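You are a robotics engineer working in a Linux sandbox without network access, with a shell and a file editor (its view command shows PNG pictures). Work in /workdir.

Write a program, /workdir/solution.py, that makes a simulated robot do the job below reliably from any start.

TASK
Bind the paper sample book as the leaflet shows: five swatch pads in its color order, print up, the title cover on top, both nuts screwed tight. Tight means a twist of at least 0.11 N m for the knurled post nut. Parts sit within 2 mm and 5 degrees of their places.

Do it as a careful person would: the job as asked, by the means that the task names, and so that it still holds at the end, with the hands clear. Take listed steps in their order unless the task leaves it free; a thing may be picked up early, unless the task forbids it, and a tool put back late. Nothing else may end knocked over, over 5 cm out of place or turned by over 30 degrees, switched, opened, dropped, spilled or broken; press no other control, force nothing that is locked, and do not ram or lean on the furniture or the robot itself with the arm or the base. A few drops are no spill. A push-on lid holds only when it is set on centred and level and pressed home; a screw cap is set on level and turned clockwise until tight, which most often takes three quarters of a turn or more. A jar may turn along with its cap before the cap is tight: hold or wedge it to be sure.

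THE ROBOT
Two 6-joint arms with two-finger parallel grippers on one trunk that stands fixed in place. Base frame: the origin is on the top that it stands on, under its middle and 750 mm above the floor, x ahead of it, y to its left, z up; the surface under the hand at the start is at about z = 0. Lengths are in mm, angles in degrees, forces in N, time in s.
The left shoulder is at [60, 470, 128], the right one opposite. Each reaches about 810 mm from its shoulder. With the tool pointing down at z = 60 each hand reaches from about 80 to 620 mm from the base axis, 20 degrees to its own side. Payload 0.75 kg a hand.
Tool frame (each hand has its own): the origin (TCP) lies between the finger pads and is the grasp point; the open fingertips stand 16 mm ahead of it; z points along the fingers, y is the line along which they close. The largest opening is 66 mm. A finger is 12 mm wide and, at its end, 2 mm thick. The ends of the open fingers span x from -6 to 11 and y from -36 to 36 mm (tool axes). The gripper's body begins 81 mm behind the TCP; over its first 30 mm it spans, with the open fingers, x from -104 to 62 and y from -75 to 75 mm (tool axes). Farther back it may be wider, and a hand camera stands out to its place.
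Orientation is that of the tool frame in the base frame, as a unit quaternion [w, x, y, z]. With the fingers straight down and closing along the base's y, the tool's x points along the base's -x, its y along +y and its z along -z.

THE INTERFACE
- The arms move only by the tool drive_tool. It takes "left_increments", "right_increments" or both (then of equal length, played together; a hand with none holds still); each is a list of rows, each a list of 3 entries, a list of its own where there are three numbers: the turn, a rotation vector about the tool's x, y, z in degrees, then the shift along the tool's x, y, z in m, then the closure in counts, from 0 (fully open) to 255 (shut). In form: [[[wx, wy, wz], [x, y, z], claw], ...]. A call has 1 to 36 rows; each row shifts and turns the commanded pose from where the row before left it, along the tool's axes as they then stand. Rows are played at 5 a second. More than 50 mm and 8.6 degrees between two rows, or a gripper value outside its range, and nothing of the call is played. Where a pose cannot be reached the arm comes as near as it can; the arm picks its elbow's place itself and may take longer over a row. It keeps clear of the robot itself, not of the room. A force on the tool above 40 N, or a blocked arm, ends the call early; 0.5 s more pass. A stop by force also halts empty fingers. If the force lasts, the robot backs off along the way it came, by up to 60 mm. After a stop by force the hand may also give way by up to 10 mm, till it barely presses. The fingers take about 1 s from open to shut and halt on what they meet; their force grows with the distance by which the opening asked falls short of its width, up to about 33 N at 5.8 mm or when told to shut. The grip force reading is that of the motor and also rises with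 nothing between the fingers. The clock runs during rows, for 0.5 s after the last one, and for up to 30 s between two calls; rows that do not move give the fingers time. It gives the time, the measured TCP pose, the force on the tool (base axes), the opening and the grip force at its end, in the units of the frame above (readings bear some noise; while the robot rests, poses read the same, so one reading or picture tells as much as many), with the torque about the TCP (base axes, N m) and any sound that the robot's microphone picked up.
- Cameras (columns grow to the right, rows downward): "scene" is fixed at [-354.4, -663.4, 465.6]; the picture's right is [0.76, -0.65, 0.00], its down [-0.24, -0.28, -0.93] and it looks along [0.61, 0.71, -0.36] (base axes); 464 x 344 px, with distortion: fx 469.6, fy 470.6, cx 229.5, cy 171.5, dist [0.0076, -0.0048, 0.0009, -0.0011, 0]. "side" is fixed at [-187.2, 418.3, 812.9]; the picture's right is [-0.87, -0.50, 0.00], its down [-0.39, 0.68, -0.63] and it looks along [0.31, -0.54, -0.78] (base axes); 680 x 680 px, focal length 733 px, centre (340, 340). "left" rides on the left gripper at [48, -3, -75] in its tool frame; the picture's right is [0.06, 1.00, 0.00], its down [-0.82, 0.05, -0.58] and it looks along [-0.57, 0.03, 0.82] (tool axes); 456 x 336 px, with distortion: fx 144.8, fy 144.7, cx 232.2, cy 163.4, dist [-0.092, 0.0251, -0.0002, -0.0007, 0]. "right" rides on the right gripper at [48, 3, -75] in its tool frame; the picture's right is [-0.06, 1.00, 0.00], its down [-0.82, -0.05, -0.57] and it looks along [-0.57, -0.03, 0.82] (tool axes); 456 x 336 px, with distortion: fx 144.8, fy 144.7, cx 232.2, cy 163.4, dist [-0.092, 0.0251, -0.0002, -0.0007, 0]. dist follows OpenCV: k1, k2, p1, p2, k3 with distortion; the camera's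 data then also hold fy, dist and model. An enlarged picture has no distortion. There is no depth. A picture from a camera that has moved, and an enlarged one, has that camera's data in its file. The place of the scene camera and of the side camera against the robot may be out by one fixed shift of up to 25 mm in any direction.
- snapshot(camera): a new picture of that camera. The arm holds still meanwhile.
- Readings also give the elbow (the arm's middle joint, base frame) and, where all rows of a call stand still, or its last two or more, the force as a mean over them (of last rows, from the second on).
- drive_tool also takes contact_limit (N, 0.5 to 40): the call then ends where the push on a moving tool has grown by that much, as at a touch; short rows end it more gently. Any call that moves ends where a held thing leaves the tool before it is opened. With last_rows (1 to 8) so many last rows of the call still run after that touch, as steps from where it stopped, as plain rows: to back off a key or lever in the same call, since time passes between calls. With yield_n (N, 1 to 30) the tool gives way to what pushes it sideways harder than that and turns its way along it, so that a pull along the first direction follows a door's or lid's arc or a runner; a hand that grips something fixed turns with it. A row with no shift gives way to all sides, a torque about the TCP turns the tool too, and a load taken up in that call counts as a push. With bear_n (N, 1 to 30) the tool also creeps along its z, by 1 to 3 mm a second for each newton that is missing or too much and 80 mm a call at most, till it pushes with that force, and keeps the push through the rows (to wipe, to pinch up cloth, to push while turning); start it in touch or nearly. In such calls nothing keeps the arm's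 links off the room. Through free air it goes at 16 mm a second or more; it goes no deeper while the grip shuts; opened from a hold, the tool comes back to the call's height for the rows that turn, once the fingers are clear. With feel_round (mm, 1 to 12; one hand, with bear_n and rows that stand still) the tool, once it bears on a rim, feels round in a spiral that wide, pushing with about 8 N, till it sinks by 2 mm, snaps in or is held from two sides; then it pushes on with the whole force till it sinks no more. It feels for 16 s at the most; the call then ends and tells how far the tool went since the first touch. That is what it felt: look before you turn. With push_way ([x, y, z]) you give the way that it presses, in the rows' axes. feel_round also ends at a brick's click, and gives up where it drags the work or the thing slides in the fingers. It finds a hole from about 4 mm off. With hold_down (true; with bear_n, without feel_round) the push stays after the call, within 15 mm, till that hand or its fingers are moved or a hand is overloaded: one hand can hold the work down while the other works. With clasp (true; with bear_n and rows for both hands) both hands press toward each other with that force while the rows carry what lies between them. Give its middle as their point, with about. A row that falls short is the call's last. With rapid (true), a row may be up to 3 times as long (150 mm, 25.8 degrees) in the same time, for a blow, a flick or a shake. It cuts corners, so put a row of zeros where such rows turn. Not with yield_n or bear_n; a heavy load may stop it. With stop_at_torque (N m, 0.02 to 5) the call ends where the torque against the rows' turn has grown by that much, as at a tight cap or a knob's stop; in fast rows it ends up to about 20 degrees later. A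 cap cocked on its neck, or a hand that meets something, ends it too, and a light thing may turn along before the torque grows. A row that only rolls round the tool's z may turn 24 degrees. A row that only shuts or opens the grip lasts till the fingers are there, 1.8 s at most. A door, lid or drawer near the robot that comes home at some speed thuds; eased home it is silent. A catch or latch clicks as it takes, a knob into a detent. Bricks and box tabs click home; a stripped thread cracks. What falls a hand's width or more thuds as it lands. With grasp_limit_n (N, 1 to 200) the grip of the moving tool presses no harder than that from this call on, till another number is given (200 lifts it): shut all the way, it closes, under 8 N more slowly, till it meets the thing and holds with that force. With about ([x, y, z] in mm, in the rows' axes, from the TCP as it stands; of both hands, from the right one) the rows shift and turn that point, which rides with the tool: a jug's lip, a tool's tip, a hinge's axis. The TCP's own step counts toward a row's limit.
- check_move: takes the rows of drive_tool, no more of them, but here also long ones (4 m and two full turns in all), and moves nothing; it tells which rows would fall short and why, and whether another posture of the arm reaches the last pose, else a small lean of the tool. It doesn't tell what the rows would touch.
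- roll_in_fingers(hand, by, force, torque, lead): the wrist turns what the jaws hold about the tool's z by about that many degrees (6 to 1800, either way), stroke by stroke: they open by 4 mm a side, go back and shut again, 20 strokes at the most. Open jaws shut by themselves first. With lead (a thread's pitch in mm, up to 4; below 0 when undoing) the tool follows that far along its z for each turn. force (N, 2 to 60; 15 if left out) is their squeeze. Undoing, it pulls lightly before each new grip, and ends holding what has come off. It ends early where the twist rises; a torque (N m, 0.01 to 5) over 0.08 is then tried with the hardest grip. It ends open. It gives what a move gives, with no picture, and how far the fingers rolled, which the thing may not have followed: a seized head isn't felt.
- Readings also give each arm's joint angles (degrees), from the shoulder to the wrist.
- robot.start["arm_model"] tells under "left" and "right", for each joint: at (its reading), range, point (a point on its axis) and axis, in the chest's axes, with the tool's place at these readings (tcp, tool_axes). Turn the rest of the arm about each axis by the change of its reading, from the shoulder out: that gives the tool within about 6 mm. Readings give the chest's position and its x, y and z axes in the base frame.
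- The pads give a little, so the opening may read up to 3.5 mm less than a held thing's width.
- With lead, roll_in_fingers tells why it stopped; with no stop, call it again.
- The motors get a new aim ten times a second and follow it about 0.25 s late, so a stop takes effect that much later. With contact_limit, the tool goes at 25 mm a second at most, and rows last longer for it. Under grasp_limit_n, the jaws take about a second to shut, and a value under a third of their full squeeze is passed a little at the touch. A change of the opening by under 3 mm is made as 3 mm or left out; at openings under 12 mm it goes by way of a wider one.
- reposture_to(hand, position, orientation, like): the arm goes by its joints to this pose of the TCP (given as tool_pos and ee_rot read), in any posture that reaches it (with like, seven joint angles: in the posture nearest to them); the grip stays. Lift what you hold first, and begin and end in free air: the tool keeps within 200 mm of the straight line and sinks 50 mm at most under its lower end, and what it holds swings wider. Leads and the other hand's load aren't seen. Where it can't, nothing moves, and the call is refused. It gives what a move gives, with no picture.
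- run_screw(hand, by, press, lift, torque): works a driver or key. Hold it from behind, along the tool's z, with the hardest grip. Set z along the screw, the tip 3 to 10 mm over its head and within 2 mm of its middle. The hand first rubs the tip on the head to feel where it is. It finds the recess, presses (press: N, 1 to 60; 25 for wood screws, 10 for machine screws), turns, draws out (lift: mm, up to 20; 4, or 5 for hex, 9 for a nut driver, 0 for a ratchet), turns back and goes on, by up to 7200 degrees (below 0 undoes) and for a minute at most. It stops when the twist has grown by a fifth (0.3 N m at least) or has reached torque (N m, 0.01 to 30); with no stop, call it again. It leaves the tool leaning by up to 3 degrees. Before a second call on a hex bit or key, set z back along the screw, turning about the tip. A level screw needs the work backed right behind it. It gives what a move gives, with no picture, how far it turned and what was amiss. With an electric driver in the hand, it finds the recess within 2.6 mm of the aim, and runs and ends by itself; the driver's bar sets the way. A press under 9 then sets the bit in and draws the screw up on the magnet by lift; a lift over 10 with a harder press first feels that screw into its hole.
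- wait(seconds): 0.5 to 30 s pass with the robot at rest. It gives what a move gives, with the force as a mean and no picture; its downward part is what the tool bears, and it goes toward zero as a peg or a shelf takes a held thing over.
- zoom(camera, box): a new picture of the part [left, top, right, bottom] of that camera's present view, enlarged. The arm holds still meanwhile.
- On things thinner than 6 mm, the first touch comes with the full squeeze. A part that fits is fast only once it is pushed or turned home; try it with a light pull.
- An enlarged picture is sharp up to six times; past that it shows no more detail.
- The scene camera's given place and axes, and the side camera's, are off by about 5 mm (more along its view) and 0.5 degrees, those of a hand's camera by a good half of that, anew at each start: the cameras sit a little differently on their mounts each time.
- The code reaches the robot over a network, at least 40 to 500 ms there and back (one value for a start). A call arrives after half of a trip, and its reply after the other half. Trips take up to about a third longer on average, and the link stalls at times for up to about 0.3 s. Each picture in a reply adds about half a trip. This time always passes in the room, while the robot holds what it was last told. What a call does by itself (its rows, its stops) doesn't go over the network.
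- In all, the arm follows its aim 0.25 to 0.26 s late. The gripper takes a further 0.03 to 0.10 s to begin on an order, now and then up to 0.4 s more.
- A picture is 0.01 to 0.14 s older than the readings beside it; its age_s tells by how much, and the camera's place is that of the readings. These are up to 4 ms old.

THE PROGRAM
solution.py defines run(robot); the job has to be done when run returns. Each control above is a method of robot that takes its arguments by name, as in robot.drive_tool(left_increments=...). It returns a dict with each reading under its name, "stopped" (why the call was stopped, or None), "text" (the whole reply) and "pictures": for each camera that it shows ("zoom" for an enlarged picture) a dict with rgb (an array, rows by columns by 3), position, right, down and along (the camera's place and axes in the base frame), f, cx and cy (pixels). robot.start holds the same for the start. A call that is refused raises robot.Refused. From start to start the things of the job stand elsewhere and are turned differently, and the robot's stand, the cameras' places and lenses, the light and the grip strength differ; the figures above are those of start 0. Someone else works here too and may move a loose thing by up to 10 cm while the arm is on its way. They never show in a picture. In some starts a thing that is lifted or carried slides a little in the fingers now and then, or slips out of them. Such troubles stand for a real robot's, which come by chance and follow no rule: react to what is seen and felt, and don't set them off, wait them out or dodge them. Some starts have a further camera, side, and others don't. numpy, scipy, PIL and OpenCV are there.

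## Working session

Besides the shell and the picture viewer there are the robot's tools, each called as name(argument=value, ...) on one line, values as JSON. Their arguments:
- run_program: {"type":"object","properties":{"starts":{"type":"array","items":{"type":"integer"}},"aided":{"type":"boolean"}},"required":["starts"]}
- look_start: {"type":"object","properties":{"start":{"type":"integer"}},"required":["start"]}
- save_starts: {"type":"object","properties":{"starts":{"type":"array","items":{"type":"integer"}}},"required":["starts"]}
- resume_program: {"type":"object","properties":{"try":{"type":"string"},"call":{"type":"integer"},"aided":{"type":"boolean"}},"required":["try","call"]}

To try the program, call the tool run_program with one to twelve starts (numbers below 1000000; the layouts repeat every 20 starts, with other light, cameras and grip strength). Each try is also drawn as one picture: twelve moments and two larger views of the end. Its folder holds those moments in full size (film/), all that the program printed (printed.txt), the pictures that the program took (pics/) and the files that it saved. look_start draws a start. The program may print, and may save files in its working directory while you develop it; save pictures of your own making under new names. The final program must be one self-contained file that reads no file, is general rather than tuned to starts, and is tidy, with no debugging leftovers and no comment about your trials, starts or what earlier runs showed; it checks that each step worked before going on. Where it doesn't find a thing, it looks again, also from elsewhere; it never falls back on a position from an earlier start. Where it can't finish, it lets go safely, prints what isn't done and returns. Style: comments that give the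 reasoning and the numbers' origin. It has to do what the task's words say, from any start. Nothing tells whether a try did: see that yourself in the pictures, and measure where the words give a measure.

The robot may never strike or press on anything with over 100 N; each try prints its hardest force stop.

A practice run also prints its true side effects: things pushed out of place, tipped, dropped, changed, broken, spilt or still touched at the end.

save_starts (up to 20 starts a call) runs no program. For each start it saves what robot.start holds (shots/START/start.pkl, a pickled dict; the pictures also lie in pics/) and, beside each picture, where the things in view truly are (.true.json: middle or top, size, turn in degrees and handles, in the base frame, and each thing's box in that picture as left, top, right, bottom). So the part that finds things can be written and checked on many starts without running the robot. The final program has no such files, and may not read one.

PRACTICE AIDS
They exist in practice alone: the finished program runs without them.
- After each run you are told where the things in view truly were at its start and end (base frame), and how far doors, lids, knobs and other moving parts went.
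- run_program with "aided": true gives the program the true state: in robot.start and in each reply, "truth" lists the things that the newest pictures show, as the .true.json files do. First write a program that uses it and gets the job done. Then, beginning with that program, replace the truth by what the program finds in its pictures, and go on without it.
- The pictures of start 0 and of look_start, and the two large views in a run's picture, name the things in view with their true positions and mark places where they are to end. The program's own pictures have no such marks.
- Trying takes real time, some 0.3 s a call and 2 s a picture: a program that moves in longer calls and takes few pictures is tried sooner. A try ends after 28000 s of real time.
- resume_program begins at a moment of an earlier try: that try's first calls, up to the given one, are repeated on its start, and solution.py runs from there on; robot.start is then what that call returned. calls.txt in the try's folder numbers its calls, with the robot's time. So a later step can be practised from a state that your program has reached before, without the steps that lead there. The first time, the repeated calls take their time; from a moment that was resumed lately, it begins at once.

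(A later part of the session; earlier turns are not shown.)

```bash
cd /workdir && cat src/d_hand.py src/e_book.py
```

```text
# ---------------------------------------------------------------- a hand with its camera

class Hand(Arm):
    """Things are measured in the tool frame and at close range, where the arm's own errors drop out."""

    NEAR = (70, 0, 396, 240)        # the part of the picture that shows a whole pad, in the fingers or under them
    CLEAR = 115.0                   # the TCP's height: posts 65, fingertips 16, sag and a pivoted load 34
    PARKED = (270, 270, 230, 90)    # x, y to its own side, z, yaw: out of the other arm's way, looking inward
    PAD_FORCE = 25                  # holds a pad against the 5 N pushes that bring it down the posts
    HARDEST = 200
    ASKEW = 9                       # a part that leans more is not flat, and not far down the posts either

    def __init__(self, robot, hand):
        super().__init__(robot, hand)
        picture = robot.start["pictures"][hand]
        axes = Rotation.from_matrix(np.transpose([picture["right"], picture["down"], picture["along"]]))
        self.mount = inverse(self.as_read) @ pose(picture["position"], axes.as_matrix())
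        self.mount_known = self.bend_known = False
        self.lens = picture
        self.taken_at = None        # the joint angles at which its load was picked up

    def look(self, box=NEAR, tag=None):
        """An enlarged picture, with the fingers masked out."""
        if not self.rested:
            self.read(self.robot.wait(seconds=0.5))
            self.rested = True
        self.note(tag, self.q.copy(), self.bend.copy(), self.mount.copy(), self.width)  #DEV
        picture = self.robot.zoom(camera=self.hand, box=list(box))["pictures"]["zoom"]
        if not self.mount_known:
            # The camera sits some 3 mm off its given place; its own fingers show by how much.
            fit = Fit(View(picture, self.mount), fingers(self.width), np.eye(4), [4, 4, 4, 0.01, 0.01, 0.01])
            if fit.count > 130:     # of some 200 points on their edges
                self.mount, self.mount_known = inverse(fit.T) @ self.mount, True
        view = View(picture, self.at @ self.mount)
        margin = 1.5 if self.mount_known else 6
        for finger in fingers(self.width - 2 * margin):
            view.hide(apply(self.at, finger.corners + [margin, 0, margin]))
        return view

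    def look_closely(self, point, tag=None):
        """The sharpest enlargement (six times) round a point."""
        lens, seen = self.lens, apply(inverse(self.at @ self.mount), point)
        slope = seen[:2] / seen[2]
        slope *= 1 + np.polyval([0.025, -0.092, 0], slope @ slope)      # the lens's k2 and k1
        size = np.array(lens["rgb"].shape[1::-1])
        corner = np.clip(lens["f"] * slope + [lens["cx"], lens["cy"]] - size / 12, 0, size * 5 / 6)
        return self.look(np.round(np.r_[corner, corner + size / 6]).astype(int).tolist(), tag)

    def levelled(self, T):
        """Takes a measured thing to lie level, which shows the wrist's bend; gives the thing's pose anew."""
        thing = inverse(self.at) @ T
        if lean(T) < (3.5 if self.bend_known else 12):      # from one posture to another it changes by 2 degrees
            self.level(thing)
            self.bend_known = True
        return self.at @ thing

    def station(self, x, y, z, yaw, tilt=0):
        """A pose that is given for the left hand, and mirrored for the right one."""
        return pointing_down((x, y * self.side, z), yaw * self.side, tilt)

    def distance_to(self, place):
        return np.linalg.norm((place - self.shoulder)[:2])

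    def gets_to(self, T):
        return self.reaches(T, raised(T, self.CLEAR - T[2, 3]))

    def within_reach(self, T):
        """A pose for looking, drawn toward the shoulder if need be: a far thing's first sighting is rough."""
        inward = unit((self.shoulder - T[:3, 3]) * [1, 1, 0])
        return next(filter(self.gets_to, (pose(inward * way) @ T for way in range(0, 61, 10))), T)

    def travel(self, goal):
        """Goes to a pose; further sideways only at a height where the fingers and their load clear the posts."""
        here = self.at
        way = difference(goal, here)
        if np.linalg.norm(way[:2]) > 12 or np.linalg.norm(way[3:]) > 10:
            self.rise()
            if goal[2, 3] < self.CLEAR - 12:
                self.move(raised(goal, self.CLEAR - goal[2, 3]))
        self.move(goal, step=35 if self.at[2, 3] > 150 or np.linalg.norm(way[:2]) > 12 else 15)

    def rise(self, height=CLEAR):
        here = self.at
        if here[2, 3] < height - 12:
            self.move(self.within_reach(raised(here, height - here[2, 3])), step=15)

    def park(self):
        goal = self.station(*self.PARKED)
        if np.abs(difference(goal, self.at)).max() > 15:
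            self.travel(goal)

    def shut_on(self, name, width, force):
        """Shuts the fingers on a thing of that width; the pads give, so the opening reads up to 3.5 mm less."""
        self.grip(0, force)
        self.taken_at = self.q.copy()
        P('  grip', self.width, self.reply[self.hand + '_grip_force'])  #DEV
        if not max(width - 5, 1) < self.width < width + 4:
            raise Trouble("the fingers missed the " + name)

    def release(self):
        self.taken_at = None
        if self.claw == 255:
            self.grip(min(self.width + 20, self.OPENING))

    def let_go(self):
        """Puts a load back where it came from, and rises with open fingers."""
        if self.taken_at is not None and np.abs(self.q - self.taken_at).max() > 0.5:
            self.grip(0)        # if the load has slipped out, the fingers now shut
            try:
                if self.width > 1:
                    self.set_down(self.forward(self.taken_at))
            except Trouble as trouble:
                print("While putting a thing back:", trouble)
        self.release()
        if abs(self.at[2, 1]) > 0.3:        # one finger lies under the thing
            self.move(self.within_reach(backed(self.at, 40)), step=15)
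        self.rise()
        if self.claw:
            self.grip(self.OPENING)

    def set_down(self, goal):
        self.travel(raised(goal, 14))
        self.touch_down(goal)
        self.release()

    def holding(self, part, guess):
        """The pose of a part in the fingers (tool frame); it may have slid or pivoted since the guess."""
        if self.width > part.size[1] - 5:
            view = self.look(tag='held')
            for slid in ((0, 0), (8, 0), (-8, 0), (0, 12), (0, -12), (0, 25), (0, -25)):
                start = self.at @ pose((slid[0], 0, 0)) @ guess @ pose(turn=(0, slid[1], 0))
                fit = Fit(view, part.body, start, [5, 2, 4, 2, 6, 2])
                fit = Fit(view, part.body + part.holes, fit.T, [3] * 6, (7, 4, 2.5, 2.5))
                if fit.share > 0.7 and share_on_edges(view, part.holes, fit.T) > 0.4:
                    P('    held', fit.share, difference(inverse(self.at) @ fit.T, guess), self.width)  #DEV
                    return inverse(self.at) @ fit.T
        raise Trouble("the %s is not in the fingers" % part.name)

    def holding_nut(self, guess):
        """The same for an upright nut."""
        if self.width > 2 * NUT_RADIUS - 5:
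            nut = track_nut(self.look_closely(apply(self.at, guess[:3, 3]), 'heldnut'), self.at @ guess)
            if nut is not None:
                P('    heldnut', (inverse(self.at) @ nut)[:3, 3], lean(nut), self.width)  #DEV
                return inverse(self.at) @ nut
        raise Trouble("the nut is not in the fingers")

    def first_reached(self, poses):
        return next(filter(self.gets_to, poses), poses[0])

    def locate(self, part, T, grasps, steepest=40):
        """Finds a part near pose T, from 52 mm before one of these grasps (poses in the frame of its face).

        Returns the pose of the face in view, and whether that is the printed one."""
        for _ in range(6):
            righting = max(lean(T) - steepest, 0) * unit(np.cross(T[:3, 2], (0, 0, 1)) + 1e-9)
            facing = pose(T[:3, 3], righting) @ pose(turn=T[:3, :3])
            self.travel(self.within_reach(backed(self.first_reached(facing @ grasps), 52)))
            view = self.look(tag='part')
            found, plain = find_part(view, part, facing)
            if found is None:
                break
            if plain:
                found = Fit(view, part.body + part.holes, found, [3] * 6, (4, 2.5, 2.5)).T
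            printed = shows_print(view, part, found)
            found = self.levelled(found)
            change, T = difference(found, T), found
            P('  part', change, plain, printed, lean(T))  #DEV
            if plain and np.linalg.norm(change[:3]) < 16 and np.linalg.norm(change[3:]) < 12:
                return T, printed
        raise Trouble("the %s is not where it was seen" % part.name)

    def pick(self, part, T, grasp):
        """Finds a part that lies flat near pose T, and grips it. Returns its pose in the fingers."""
        # In the last joint's gap of 18 degrees the fingers have to turn the part a little.
        grasps = [pose(turn=(0, 0, turn)) @ grasp for turn in (0, 10, -10)]
        for _ in range(3):
            T, printed = self.locate(part, T, grasps)
            if not printed or lean(T) > self.ASKEW:
                break
            angle = self.hover(self.first_reached(T @ grasps), 14, HOLES * [1, 0, 0], 1.5)
            fit = Fit(self.look(tag='still'), part.body, T, [4, 4, 4, 2, 2, 3])     # someone may have moved it
            P('  still', fit.share, difference(fit.T, T))  #DEV
            if fit.share > 0.65 and np.linalg.norm(difference(fit.T, T)[:2]) < 5:
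                self.sink(angle, T[2, 3] - fit.T[2, 3])
                self.shut_on(part.name, part.size[1], self.PAD_FORCE)
                return inverse(grasp)
        raise Trouble("the %s does not lie as it did" % part.name)

    def seize(self, part, T, grasps, width):
        """Grips a part in any pose, coming along the tool's axis. Returns its pose in the fingers."""
        goal = self.first_reached(T @ grasps)
        self.travel(backed(goal, 36))
        fit = Fit(self.look(tag='seize'), part.body, T, [8, 8, 8, 4, 4, 4])     # the arm's errors change with its posture
        P('  seize', fit.share, difference(fit.T, T))  #DEV
        if fit.share < 0.6:
            raise Trouble("the %s does not lie as it did" % part.name)
        goal = fit.T @ inverse(T) @ goal
        self.grip(min(width + 14, self.OPENING))
        for way in (18, 9, 0):
            self.move(backed(goal, way), step=10)
            P('    in', apply(inverse(goal), self.at[:3, 3]), self.force)  #DEV
        held = inverse(self.at) @ fit.T
        self.shut_on(part.name, width, self.PAD_FORCE)
        return held


# ---------------------------------------------------------------- the book

class Book:
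    """The back cover and what lies on it. Its frame is the back cover's, like that of a part."""

    def __init__(self):
        self.parts, self.sighting = [], None
        self.measured = {}      # for each hand: the pose as that hand finds it, and the hand's bend there
        self.measured_by = None

    @property
    def height(self):
        return sum(part.thickness for part in self.parts)

    def find(self, view, bare=NEST):
        """The book's pose in a picture, or None; bare: the outlines to go by while nothing lies on it."""
        if not self.parts:
            return find_back_cover(view, bare)
        top = self.parts[-1]
        for fit in find_slabs(view, top.colour, top.body, level(BACK_TOP + self.height)):
            T = fit.T @ level(-self.height)
            return max((T, T @ HALF_TURN), key=lambda T: T[:3, 0] @ self.sighting[:3, 0])
        return None

    def start_from(self, sighting):
        self.sighting, self.measured, self.measured_by = flat(sighting, BACK_TOP), {}, None

    def as_seen_by(self, hand):
        return self.measured[hand][0] if hand in self.measured else self.sighting

    def pose_for(self, hand):
        """The same, for work at the book: the hand takes up the bend that it has there."""
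        if hand in self.measured:
            hand.bend = self.measured[hand][1].copy()
        return self.as_seen_by(hand)

    def grasp(self, hand):
        """The tool's pose in a part's frame: across its middle, the camera toward the arm's own side.

        The fingertips reach 8 mm down: to the underside of a pad, and 3 mm short of the board for the
        thin cover. The fingers' middle is 2.5 mm off the TCP."""
        toward_arm = self.sighting[:3, 0] @ (hand.shoulder - self.sighting[:3, 3]) > 0
        return pose((0, 0, FINGERTIP - 8), (0, 0, 0 if toward_arm else 180)) @ pose((-2.5, 0, 0), (180, 0, 0))

    def grasps(self, hand, along=0):
        """The same either way round, and so far along the part."""
        return [pose((along, 0, 0), (0, 0, turn)) @ self.grasp(hand) for turn in (0, 180)]

    def is_under(self, T):
        return np.all(np.abs(apply(inverse(self.sighting), T[:3, 3])[:2]) < np.add(COVER[:2], 15))

    def has_on_posts(self, hand, part, T):
        mouths = apply(inverse(self.as_seen_by(hand)) @ T, HOLES - [0, 0, part.thickness])
        return lean(T) < hand.ASKEW and np.abs(mouths - HOLES)[:, :2].max() < 6 and mouths[:, 2].max() < POST_HEIGHT - 3

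    def look_at(self, hand, extra=0):
        """Brings the empty hand to where it will hold the next part over the posts, and looks down."""
        for extra in (extra,) if hand in self.measured else (35, extra):
            hand.travel(hand.within_reach(self.pose_for(hand) @ pose((0, 0, POST_HEIGHT + 17 + extra)) @ self.grasp(hand)))
            view = hand.look(tag='stack')
            if hand not in self.measured:
                T = self.find(view)
                if T is None or T[:3, 0] @ self.sighting[:3, 0] < 0:
                    raise Trouble("the book is not where it was seen")
                self.measured[hand] = hand.levelled(T), hand.bend.copy()
        return view

    def post_ends(self, hand, view):
        """The book's frame raised to the posts' tips, as its top shows it."""
        # A single pad is hard to tell from the back cover's rim round it, but it leaves the nest in view.
        outlines, height = (self.parts[-1].body, self.height) if len(self.parts) > 1 else (NEST, 0)
        fit = Fit(view, outlines, self.pose_for(hand) @ pose((0, 0, height)), [5, 5, 3, 2, 2, 3])
        P('  top', fit.share)  #DEV
        if fit.share < 0.5:
            raise Trouble("the top of the book does not look as it should")
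        return hand.levelled(fit.T) @ pose((0, 0, POST_HEIGHT - height))

    def measure(self, hand, view):
        """Finds the book's pose anew: height and lean from its top, place and heading from the posts' tips."""
        ends = self.post_ends(hand, view)
        tips = np.array([hole + find_tip(hand, ends @ pose(hole)) for hole in HOLES])
        # The tips are 96 mm apart; that tells how far along their lines of sight they lie.
        camera = apply(inverse(ends), view.camera[:3, 3])
        tips = camera + (tips - camera) * 96 / np.linalg.norm(tips[0] - tips[1])
        x, y, _ = tips[0] - tips[1]
        change = pose(tips.mean(axis=0), (0, 0, np.degrees(np.arctan2(y, x)))) @ pose(-HOLES.mean(axis=0))
        P('  book', difference(change, np.eye(4)), hand.bend[3:5])  #DEV
        if np.abs(difference(change, np.eye(4))).max() < 3:     # else a gleam was taken for a tip
            ends = ends @ change
        self.measured[hand], self.measured_by = (ends @ pose((0, 0, -POST_HEIGHT)), hand.bend.copy()), hand

    def tip_through_hole(self, hand, part, held, T):
        """How far the near post truly is from where pose T has it; the load bends the wrist by 0.7 mm or so."""
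        hole = max(HOLES, key=lambda hole: apply(held, hole)[0])
        view = hand.look_closely(apply(hand.at @ held, hole), 'through')
        for depth in (0, part.thickness):       # only what shows through both ends of the hole counts
            view.hide_all_but(apply(hand.at @ held, circle(HOLE_RADIUS - 0.35, hole - [0, 0, depth])))
        tip = T @ pose(hole + [0, 0, POST_HEIGHT])
        shift, score = search(view, POST_END, tip, 16)
        off = tip[:3, :3] @ view.on_plane(view.project(tip[:3, 3]) + shift, tip)
        P('  through', score, off)  #DEV
        return off if score > 0.1 else np.zeros(3)

    def thread(self, hand, part, held):
        """Sets a held part on both posts. Returns its pose in the fingers."""
        hand.rise()
        T, mouths = self.pose_for(hand), HOLES - [0, 0, part.thickness]
        on_tips = pose((0, 0, POST_HEIGHT + part.thickness))
        hand.travel(raised(T @ on_tips @ inverse(held), 25))
        for _ in range(3):
            held = hand.holding(part, held)
            # The chamfer takes a hole that is up to 1.4 mm off.
            hand.hover(T @ on_tips @ inverse(held), 4, apply(held, mouths), 1.0)
            held = hand.holding(part, held)
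            T = pose(self.tip_through_hole(hand, part, held, T)) @ T
            angle = hand.hover(T @ on_tips @ inverse(held), 4, apply(held, mouths), 0.45)
            hand.sink(angle, 6)
            held = hand.holding(part, held)
            depths = POST_HEIGHT - apply(inverse(T) @ hand.at @ held, mouths)[:, 2]
            P('  sunk', depths, difference(inverse(T) @ hand.at @ held, on_tips))  #DEV
            if depths.min() > 2.0:
                self.measured[hand] = T, hand.bend.copy()
                return held
            hand.move(raised(hand.at, 20))
        raise Trouble("the holes of the %s missed the posts" % part.name)

    def lower(self, hand, part, held):
        """Brings a threaded part down and lets go.

        The holes' rims can catch where the thread ends, and a hard push then wedges the part; so it goes
        in steps of 7 mm, which push with about 5 N, and is shaken on the way."""
        hand.taken_at = None        # from here on the posts keep it
        place, stalls = self.pose_for(hand) @ pose((0, 0, self.height + part.thickness)), 0
        while stalls < 4:
            goal = place @ inverse(held)
            gap = (hand.at - goal)[2, 3]
            if gap < 0.5 or (gap < 2 and stalls):
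                break
            hand.shake_toward(raised(goal, gap - 7))
            P('    step', gap, difference(hand.at, goal), hand.force)  #DEV
            if (hand.at - goal)[2, 3] > gap - 2:
                stalls += 1
                held = hand.holding(part, held)
                if abs(held[1, 2]) > 0.17:      # it has begun to roll out of the fingers
                    break
        hand.release()

    def seat(self, hand, part):
        """Checks that a part lies flat on the one below; one that hangs on the posts is taken and lowered again."""
        place = level(self.height + part.thickness)
        for _ in range(5):
            view = self.look_at(hand)
            T = self.pose_for(hand)
            fits = [Fit(view, part.body, T @ raised(place, gap), [2, 2, 10, 4, 4, 1])
                    for gap in np.arange(0, POST_HEIGHT - self.height, 10)]
            fit = max(fits, key=lambda fit: fit.share)
            off = apply(inverse(T @ place) @ fit.T, HOLES) - HOLES
            P('  seat', fit.share, off.ravel(), difference(fit.T, T @ place)[3:])  #DEV
            # The first pad's edge blurs with the back cover's.
            if fit.share > 0.75 and np.abs(off).max() < 5 and off[:, 2].max() < (2 if self.parts else 4.5):
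                self.parts.append(part)
                self.measured_by = None
                return self.measure(hand, view)
            T, _ = hand.locate(part, flat(fit.T, T[2, 3] + POST_HEIGHT), self.grasps(hand))
            if not self.has_on_posts(hand, part, T):
                raise Trouble("the %s is not on the posts" % part.name)
            hand.sink(hand.hover(T @ raised(self.grasp(hand), 2), 14, HOLES * [1, 0, 0], 1.5))
            held = inverse(hand.at) @ T
            hand.shut_on(part.name, part.size[1], hand.PAD_FORCE)
            hand.taken_at = None
            self.lower(hand, part, hand.holding(part, held))
        raise Trouble("the %s hangs on the posts" % part.name)

    def back_into_nest(self, hand):
        """A mishap can push the book onto its nest's rim, where it would spin under the nuts; it is slid back."""
        for _ in range(4):
            nest, T = self.pose_for(hand), self.find(self.look_at(hand, 35), Part("back cover", "navy", COVER).body)
            if T is None:
                raise Trouble("the book is not where it was seen")
            off = apply(T, HOLES) - apply(nest, HOLES)
            P('  nest', off.ravel(), lean(T))  #DEV
            if np.abs(off[:, :2]).max() < 5:
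                return
            self.measured_by = None
            held = hand.seize(self.parts[-1] if self.parts else Part("back cover", "navy", COVER), T @ level(self.height),
                              [raised(grasp, min(16 - self.height, 5 * (not self.parts))) for grasp in self.grasps(hand)], 52)
            hand.taken_at = None
            goal = nest @ level(self.height) @ inverse(held)
            hand.move(raised(goal, 4), step=8)
            for height in (0, -4):
                hand.shake_toward(raised(goal, height))
            hand.let_go()
        raise Trouble("the book does not go back into its nest")


def find_tip(hand, tip):
    """How far a post's tip lies from that pose, in its level plane; nothing if the tip isn't plain to see."""
    view = hand.look_closely(tip[:3, 3], 'post')
    shift, score = search(view, POST_END, tip, 26)
    P('    tip', score, shift)  #DEV
    return view.on_plane(view.project(tip[:3, 3]) + shift * (score > 0.35), tip)
```

```bash
cd /workdir && cat src/f_nut.py src/g_job.py
```

```text
# ---------------------------------------------------------------- the nuts

NUT_IN_TOOL = np.array([2.2, 0, 12.5])      # on the axis of the last joint; the fingertips stay 3.5 mm clear


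def nut_grasp(place, yaw, tilt=0):
    return pointing_down(place, yaw, tilt) @ pose(-NUT_IN_TOOL)


def bore_heading(nut):
    return np.degrees(np.arctan2(-nut[1, 2], -nut[0, 2]))


def is_lying(nut):
    return abs(nut[2, 2]) < 0.7


def examine_nut(hand, place, yaw, spotter):
    """Finds the nut near a place from above, and which end its bore is at. Returns its pose, or None."""
    end_on, other_sides = False, [40, -80]
    for _ in range(8):
        # A lying nut is looked at along its axis, from 20 mm further back, so that one end shows.
        hand.travel(hand.within_reach(pointing_down(place + (0, 0, 80), yaw) @ pose((20 * end_on, 0, 0))))
        spots, nut = spotter(hand.look(tag='nutwide')), None
        if spots:
            last, place = place, min(spots, key=lambda spot: np.linalg.norm(spot - place))
            P('  spot', place, len(spots))  #DEV
            if np.linalg.norm((place - last)[:2]) > 20:
                continue
            view = hand.look_closely(place, 'nut')
            nut = fit_nut(view, place)
        if nut is None:
            if not other_sides:
                break
            yaw, end_on = yaw + other_sides.pop(0), False
            continue
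        if apply(inverse(nut), view.camera[:3, 3])[2] > 0:
            nut = nut @ OTHER_END
        if end_on or not is_lying(nut):
            return nut if shows_bore(view, nut) else nut @ OTHER_END
        place, end_on = nut[:3, 3], True
        yaw = bore_heading(nut) + 180 * (not hand.clears(nut_grasp(place, bore_heading(nut))))
    return None


def take_nut(hand, nut, yaw, tilt):
    """Grips a nut by its knurl, with a last look from close by. Returns its pose in the fingers."""
    hand.grip(38)
    hand.travel(raised(nut_grasp(nut[:3, 3], yaw, tilt), 30))
    hand.hover(nut_grasp(nut[:3, 3], yaw, tilt), 18, [NUT_IN_TOOL], 2.0)
    seen = fit_nut(hand.look_closely(nut[:3, 3], 'nutnear'), nut[:3, 3])
    P('  near', None if seen is None else (seen - nut)[:3, 3])  #DEV
    if seen is None or np.linalg.norm((seen - nut)[:3, 3]) > 15:
        raise Trouble("the nut has moved")
    hand.sink(hand.hover(nut_grasp(seen[:3, 3], yaw, tilt), 18, [NUT_IN_TOOL], 1.0))
    held = inverse(hand.at) @ pose(seen[:3, 3], nut[:3, :3])
    held[1, 3] = 0
    hand.shut_on("nut", 2 * NUT_RADIUS, hand.HARDEST)
    hand.rise()
    return held


class Post:
    """A post as one hand finds it in the posture for screwing (another posture shifts it by millimetres).

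    A nut rests 3.3 mm deep on the post, and is home at 7.7 mm, after 5.5 turns of 0.8 mm."""

    STROKE = 180
    PRESS = 4                       # N: the arm's scatter would else lift the book out of its nest, which is 3 mm deep
    RUNNING = 0.09                  # N m: over a free nut's 0.02, under the 0.12 to 0.25 at which the fingers slip
    TIGHT, AIM = 0.12, 0.15         # the task's 0.11 N m, with the least and the wanted margin

    def __init__(self, book, hand, hole):
        self.hand, self.length = hand, POST_HEIGHT - book.height
        if hand not in book.measured:
            book.look_at(hand)
        book.pose_for(hand)
        hand.travel(self.station(book, hand, hole))
        self.view = hand.look(tag='top')
        ends = book.post_ends(hand, self.view)
        self.tip, self.bend = ends @ pose(hole), hand.bend.copy()
        self.upright = pose(turn=(ends @ book.grasp(hand))[:3, :3])
        self.nut = track_nut(hand.look_closely(self.tip[:3, 3], 'bare'), raised(self.tip, 1.5))
        if self.nut is None:
            self.tip = self.tip @ pose(find_tip(hand, self.tip))

    @staticmethod
    def station(book, hand, hole):
        """The tool's pose for looking at a post."""
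        return book.as_seen_by(hand) @ pose(hole + [0, 0, POST_HEIGHT + 43], book.grasp(hand)[:3, :3])

    def depth(self, nut):
        return -apply(inverse(self.tip) @ nut, BORE)[2]

    def set_nut(self, held):
        """Sets a held nut on the post, and starts its thread before letting go."""
        hand = self.hand
        hand.bend = self.bend.copy()

        def on_tip():
            return pose(self.tip[:3, 3]) @ self.upright @ pose(-apply(held, BORE))

        hand.travel(raised(on_tip(), 30))
        for _ in range(4):
            held = hand.holding_nut(held)
            hand.hover(on_tip(), 26, apply(held, [BORE]), 1.0)      # from here the tip shows beside the nut
            self.tip = self.tip @ pose(find_tip(hand, self.tip))
            hand.sink(hand.hover(on_tip(), 4, apply(held, [BORE]), 0.5), 5)
            hand.shake_toward(raised(on_tip(), -7))
            held = hand.holding_nut(held)
            P('  on post', self.depth(hand.at @ held), apply(inverse(self.tip) @ hand.at @ held, BORE), hand.force)  #DEV
            if self.depth(hand.at @ held) > 1.8:
                hand.taken_at, self.nut = None, hand.at @ held
                hand.roll(120, self.PRESS)
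                return
            hand.ease_off()
            hand.roll(-60)      # in case the thread has caught all the same
            hand.move(raised(hand.at, 30))
        raise Trouble("the nut's bore missed the post")

    def open(self):
        self.hand.ease_off()
        self.hand.grip(34)

    def regrip(self):
        """Opens, turns back, and brings the last joint's axis onto the post's for the next grip."""
        hand = self.hand
        self.open()
        back = self.upright @ pose(turn=(0, 0, -45))
        goal = pose((*self.nut[:2, 3], self.tip[2, 3] - self.length + FINGERTIP + 3)) @ back
        if hand.at[2, 3] > goal[2, 3] + 15:
            hand.travel(raised(goal, 18))
        else:
            hand.roll((hand.joints_for(goal) - hand.q)[5] * np.sign(hand.axes[5] @ hand.tool[:3, 2]))
        nut = track_nut(hand.look_closely(self.nut[:3, 3], 'open'), self.nut)
        if nut is None:
            raise Trouble("the nut is not on the post")
        self.nut = pose(nut[:3, 3])
        goal[:2, 3] += (nut[:3, 3] - apply(goal, NUT_IN_TOOL))[:2]
        P('  nut at', nut[:3, 3], 'depth', self.depth(nut), 'in tool', (inverse(hand.at) @ nut)[:3, 3])  #DEV
        off = apply(hand.at, NUT_IN_TOOL) - apply(goal, NUT_IN_TOOL)
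        if not (hand.run_in and np.linalg.norm(off[:2]) < 1.5 and abs(off[2]) < 2.5):
            hand.move(raised(hand.at, max(26 - off[2], 0)))     # run-ups swing wider than the fingers' room
            hand.sink(hand.hover(goal, 16, [NUT_IN_TOOL], 0.7))
            hand.ease_off()
            P('  centred', off, apply(hand.at, NUT_IN_TOOL) - apply(goal, NUT_IN_TOOL))  #DEV

    def twists(self, count, enough=np.inf, press=None):
        """Turns on in steps of 4 degrees, which add 0.025 N m each once the nut is down.

        Gives the highest torque about the post, as a mean of three readings, each of which scatters by 0.03."""
        readings, best = [], 0.0
        for _ in range(count):
            if self.hand.roll(4, press):
                break
            readings.append(self.hand.reply[self.hand.hand + "_moment"][2])
            best = max(best, sum(readings[-3:]) / 3)
            if best > enough or readings[-1] < best - 0.07:     # a falling torque: the fingers slip
                break
        P('  twists', readings, best, self.hand.width)  #DEV
        return best, readings

    def screw(self):
        """Runs the nut down in half turns, and tightens it till the wrist reads enough torque."""
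        hand, down, twist, grips = self.hand, False, 0.0, 0
        for _ in range(32):
            self.regrip()
            if not down:
                hand.grip(0, hand.HARDEST)
                q = hand.q[5]  #DEV
                down = hand.roll(self.STROKE, self.PRESS, stop_at_torque=self.RUNNING) and self.depth(self.nut) > self.length - 2
                P('  roll', hand.q[5] - q, 'M', hand.reply[hand.hand + '_moment'][2], hand.width, hand.reply[hand.hand + '_grip_force'], (hand.reply['stopped'] or '')[:70])  #DEV
                continue
            if not grips:       # the same steps with open fingers show the joint's own friction
                friction = np.mean(self.twists(6)[1])
                self.regrip()
            hand.grip(0, hand.HARDEST)
            reached = self.twists(7, friction + self.AIM, self.PRESS / 2)[0] - friction
            down, twist, grips = reached > self.RUNNING, max(twist, reached), grips + 1
            if twist > self.AIM or (twist > self.TIGHT and grips > 3):
                self.open()
                hand.look_closely(self.nut[:3, 3], 'end')  #DEV
                print("A nut is screwed down with %.2f N m." % twist)
                return hand.let_go()
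        raise Trouble("the nut does not get tight")


# ---------------------------------------------------------------- the job

class Job:
    ATTEMPTS = 8
    # Where a hand looks from (as for Hand.station): over its own half, the middle, back at the robot, ahead.
    LOOKOUTS = [Hand.PARKED, (220, 110, 200, 90), (190, 170, 200, 0), (280, 170, 230, 180)]
    NUT_LOOKOUTS = [(170, 60, 200, 180), (170, 160, 200, 180), (170, 130, 200, 90), (330, 160, 200, 90)] + LOOKOUTS
    HAND_OVER = (220, 0, 210)       # high enough for a gripper's body to swing over the posts
    READING = [(274, 100, 330, 168, -58), (280, 160, 340, 175, -54), (270, 120, 280, 158, -65)]

    def __init__(self, robot):
        self.robot, self.book = robot, Book()
        self.hands = [Hand(robot, "right"), Hand(robot, "left")]
        self.hand = self.hands[0]       # the one at work; the other is parked
        self.leaflet = None
        self.survey = []                # the first picture of each hand
        self.cleared = []               # bare spots of the board, where parts have lain
        self.nuts = []                  # where loose nuts were seen
        self.no_nut = []                # places where something else looked like a nut
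        self.to_do = ["reading the leaflet", "the five pads", "the title cover", "one nut", "the other nut"]

    def do(self):
        for hand in self.hands:
            hand.park()
        self.survey = [hand.look(tag='survey') for hand in self.hands]
        order, self.leaflet = self.insist(lambda again: self.search("the leaflet", read_leaflet, self.READING))
        print("The leaflet's order, from the bottom up:", ", ".join(order))
        parts = [Part(colour + " pad", colour, PAD) for colour in order] + [Part("title cover", "navy", COVER)]
        self.to_do[:3] = ["the " + part.name for part in parts]
        self.book.start_from(self.sighting("the back cover", self.book.find, False))
        for part in parts:
            P(part.name, self.hand.reply['clock'])  #DEV
            self.insist(lambda again: part in self.book.parts or self.add(part, again))
            self.to_do.pop(0)
        self.nuts = self.insist(lambda again: self.find_nuts())
        # The post that needs the longer reach comes first, while its hand has the choice of the nuts.
        for hole in sorted(HOLES, key=lambda hole: -min(self.stretch(hand, hole) for hand in self.hands)):
            P('post', hole, self.hand.reply['clock'])  #DEV
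            self.insist(lambda again: self.fasten(hole))
            self.to_do.pop(0)

    def insist(self, step):
        for attempt in range(self.ATTEMPTS):
            try:
                return step(attempt > 0)
            except (Trouble, self.robot.Refused) as trouble:
                print("A step has to be done again:", trouble)
                P('TROUBLE', trouble)  #DEV
                self.hand.let_go()
        raise Trouble("no success in %d attempts" % self.ATTEMPTS)

    def use(self, hand):
        if hand is not self.hand:
            self.hand.park()
        self.hand = hand
        return hand

    def search(self, what, finder, lookouts=LOOKOUTS):
        """Looks from one place after another till the finder has found something."""
        for lookout in lookouts:
            for hand in sorted(self.hands, key=lambda hand: hand is not self.hand):
                if hand.reaches(hand.station(*lookout)):
                    self.use(hand).travel(hand.station(*lookout))
                    found = finder(hand.look(tag='search'))
                    if found is not None:
                        return found
        raise Trouble(what + " is nowhere to be seen")

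    def before_leaflet(self, place):
        """What seems to lie behind the leaflet's foot, 47 mm down the sheet, is printed on it."""
        return unit(self.leaflet[:2, 2]) @ (place - apply(self.leaflet, (0, -47, 0)))[:2] > 15

    def sighting(self, what, finder, anew):
        """A thing's rough pose, from the first pictures if they show it."""

        def real(view):
            T = finder(view)
            return T if T is not None and self.before_leaflet(T[:3, 3]) else None

        found = [T for T in map(real, [] if anew else self.survey) if T is not None]
        return found[0] if found else self.search(what, real)

    def add(self, part, again):
        """Puts the next part on the book; after a mishap it may lie anywhere, and any way up."""
        book = self.book
        height = BATTEN_TOP + part.thickness
        T = self.sighting("the " + part.name, lambda view: find_part(view, part, level(height))[0], again)
        T = flat(T, BACK_TOP + POST_HEIGHT if again else height)
        P('  sighted', T[:3, 3], heading(T))  #DEV
        place = (T if part.home is None else part.home)[:3, 3]
        hand = self.use(min(self.hands, key=lambda hand: hand.distance_to(place)))
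        T, printed = hand.locate(part, T, book.grasps(hand))
        if part.home is None:
            part.home = flat(T, T[2, 3])
            self.cleared.append(np.r_[T[:2, 3], BOARD_TOP + 8])
        if not (printed and book.has_on_posts(hand, part, T)):
            if not printed or lean(T) > hand.ASKEW or book.is_under(T):
                self.lay_back(hand, part, T, printed)
                T = part.home
            if again and hand in book.measured:
                book.back_into_nest(hand)
            if again or book.measured_by is not hand:
                book.measure(hand, book.look_at(hand))
            book.lower(hand, part, book.thread(hand, part, hand.pick(part, T, book.grasp(hand))))
        book.seat(hand, part)

    def lay_back(self, hand, part, T, printed):
        """Brings a fallen part back to where it lay at first, print up. T is the pose of the face in view."""
        width, rest = part.size[1], np.eye(4)
        if lean(T) > 38:
            # No finger gets under its lower edge. It is taken by the upper one, and left to sink flat from 50 degrees.
            T = T if printed else T @ part.back
            up = np.sign(T[2, 1])
            edge = pose((0, up * (width / 2 - 6), -part.thickness / 2), (90 * up, 0, 0))
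            held = hand.seize(part, T, [edge @ pose(turn=(0, 0, turn)) @ pose(turn=(0, tilt, 0)) @ pose((-4, 0, -10))
                                        for tilt in (0, -25, 25) for turn in (0, 180)], part.thickness)
            rest = pose((0, -16 * up, -part.thickness), (50 * up, 0, 0)) @ pose((0, up * width / 2, part.thickness))
        elif printed:
            held = hand.seize(part, T, self.book.grasps(hand, self.clear_of_posts(T)), width)
        else:
            held = self.turn_over(hand, part, T)
        hand.rise(hand.CLEAR + width)
        hand.set_down(hand.first_reached([home @ rest @ inverse(held) for home in (part.home, part.home @ HALF_TURN)]))
        hand.let_go()

    def clear_of_posts(self, T):
        """Where to grip along a fallen part: off its middle, which leaves room for a second hand."""
        posts = apply(inverse(T) @ self.book.sighting, HOLES)[:, 0]
        return max((16, -16), key=lambda along: np.abs(posts - along).min())

    def turn_over(self, taker, part, T):
        """The other hand takes a part by its back, and holds it out with the print toward the taker.

        Returns the part's pose in the taker's fingers."""
        giver = self.use(next(hand for hand in self.hands if hand is not taker))
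        T, _ = giver.locate(part, raised(T, 30), self.book.grasps(giver))
        along = self.clear_of_posts(T)
        held = giver.seize(part, T, self.book.grasps(giver, along), part.size[1]) @ part.back
        shown = pose(self.HAND_OVER, (-90 * taker.side, 0, 0))
        giver.rise(self.HAND_OVER[2])
        giver.move(shown @ inverse(held))
        try:
            T, _ = taker.locate(part, shown, self.book.grasps(taker, along), steepest=120)
            held = taker.seize(part, T, self.book.grasps(taker, along), part.size[1])
        except Trouble:
            taker.let_go()
            taker.park()
            raise
        taker.taken_at = taker.joints_for(taker.first_reached([part.home @ inverse(held), part.home @ HALF_TURN @ inverse(held)]))
        giver.release()
        giver.let_go()
        self.use(taker)
        return held

    def stretch(self, hand, hole):
        """How far a hand has to reach to fit a post with a nut.

        Beyond 550 mm it is too unsteady for screwing; a nut can be fetched from 60 mm further."""
        to_nut = min(map(hand.distance_to, self.nuts), default=0)
        return max(hand.distance_to(apply(self.book.sighting, hole)), min(to_nut - 60, 540))

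    @property
    def across(self):
        """The yaw for taking a nut: the fingers close along the board's edge, the camera is toward the robot."""
        return heading(self.book.sighting) + 90 * np.sign(self.book.sighting[:3, 1] @ -self.book.sighting[:3, 3])

    def loose_nuts(self, view):
        """The places of the nuts in a picture that aren't on a post, or None."""
        top, found = raised(self.book.as_seen_by(self.hand), self.book.height + 8), []
        for place in spot_nuts(view):
            on_top = view.on_plane(view.project(place), top)
            doubt = 0.13 * np.linalg.norm(apply(top, on_top) - view.camera[:3, 3])      # a bend of 7 degrees
            if amid_navy(view, place):
                place = apply(top, on_top)
                if np.any(np.abs(on_top) > np.array(COVER) / 2):
                    continue
            if (np.linalg.norm(HOLES - on_top, axis=1).min() > doubt and self.before_leaflet(place)
                    and all(np.linalg.norm(place - other) > 25 for other in self.no_nut)
                    and min(hand.distance_to(place) for hand in self.hands) < 620):
                found.append(place)
        return found or None

    def find_nuts(self):
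        try:
            return self.search("a nut", self.loose_nuts, self.NUT_LOOKOUTS)
        except Trouble:
            self.no_nut = []        # those places get another look
            raise

    def fasten(self, hole):
        """Fetches a nut for a post, unless it has one, and screws it tight."""
        post = Post(self.book, self.use(min(self.hands, key=lambda hand: self.stretch(hand, hole))), hole)
        if post.nut is None:
            self.nuts = sorted(self.nuts or self.loose_nuts(post.view) or self.find_nuts(), key=post.hand.distance_to)
            post.set_nut(self.fetch_nut(post.hand, self.nuts.pop(0)))
        post.screw()

    def fetch_nut(self, taker, place):
        """Ends with a nut in the taker's fingers, gripped from straight above, its bore down.

        Any other nut is carried to a bare spot first; there it is tipped by 75 degrees at a time (the gripper's
        body allows +30 to -45), and falls the rest of a quarter turn by itself."""
        yaw = self.across
        for _ in range(8):
            hand = self.use(next((hand for hand in [taker] + self.hands if hand.gets_to(nut_grasp(place, yaw))), taker))
            nut = examine_nut(hand, place, yaw, self.loose_nuts)
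            if nut is None:
                self.no_nut.append(place)
                raise Trouble("no nut is where one was seen")
            place, upright = nut[:3, 3], lean(nut) < 45
            outward = heading(self.book.sighting @ self.book.grasp(hand))
            bore = bore_heading(nut) if is_lying(nut) else outward
            P('  nut', place, nut[:3, 2], hand.hand)  #DEV
            if not upright and self.can_tip(hand, place, bore) and self.is_cleared(place):
                take_nut(hand, nut, bore, 30)
                yaw, goal = bore, nut_grasp(np.r_[place[:2], place[2] + 2 * (not is_lying(nut))], bore, -45)
            else:
                # Close to the robot's stand only a leaning or turned gripper has room.
                yaws = (bore, bore + 180) if is_lying(nut) else self.across + np.array([0, -30, 30])
                grips = [(yaw, tilt) for tilt in (0, 15) for yaw in yaws]
                grip = next((grip for grip in grips if hand.clears(nut_grasp(place, *grip))), None)
                if grip is None:
                    raise Trouble("the nut lies out of reach")
                if upright and hand is taker and grip[1] == 0:
                    return take_nut(hand, nut, *grip)
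                turn, yaw = (outward - bore, outward) if is_lying(nut) else (0, self.across)
                place = self.bare_spot(hand, grip[0] + turn, taker if upright else None, outward)
                goal = nut_grasp(place, grip[0] + turn, grip[1])
                take_nut(hand, nut, *grip)
            hand.set_down(goal)
            hand.let_go()
        raise Trouble("the nut does not come to stand on its bore")

    @staticmethod
    def can_tip(hand, place, yaw):
        return all(hand.gets_to(nut_grasp(place, yaw, tilt)) for tilt in (30, -45))

    def is_cleared(self, place):
        return any(np.linalg.norm((place - spot)[:2]) < 30 for spot in self.cleared)

    def bare_spot(self, hand, yaw, taker, outward):
        """Where a hand can set a nut down, for the taker to pick it up or else for tipping it."""
        in_front = [apply(self.book.sighting, (x, -68, BOARD_TOP + 8 - BACK_TOP)) for x in (0, 45, -45)]
        for spot in sorted(self.cleared, key=hand.distance_to) + (in_front if taker else []):
            useful = taker.gets_to(nut_grasp(spot, self.across)) if taker else self.can_tip(hand, spot, outward)
            if useful and hand.gets_to(nut_grasp(spot, yaw)):
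                return spot
        raise Trouble("there is no bare spot for the nut")


def run(robot):
    job = Job(robot)
    try:
        job.do()
    except (Trouble, robot.Refused) as trouble:
        print("Giving up:", trouble)
        P('GIVING UP', trouble)  #DEV
    for hand in sorted(job.hands, key=lambda hand: hand is not job.hand):
        try:
            hand.let_go()
            hand.park()
        except (Trouble, robot.Refused) as trouble:
            print("The %s hand could not be parked: %s" % (hand.hand, trouble))
    print("Not done: " + ", ".join(job.to_do) if job.to_do else "The book is bound.")
```

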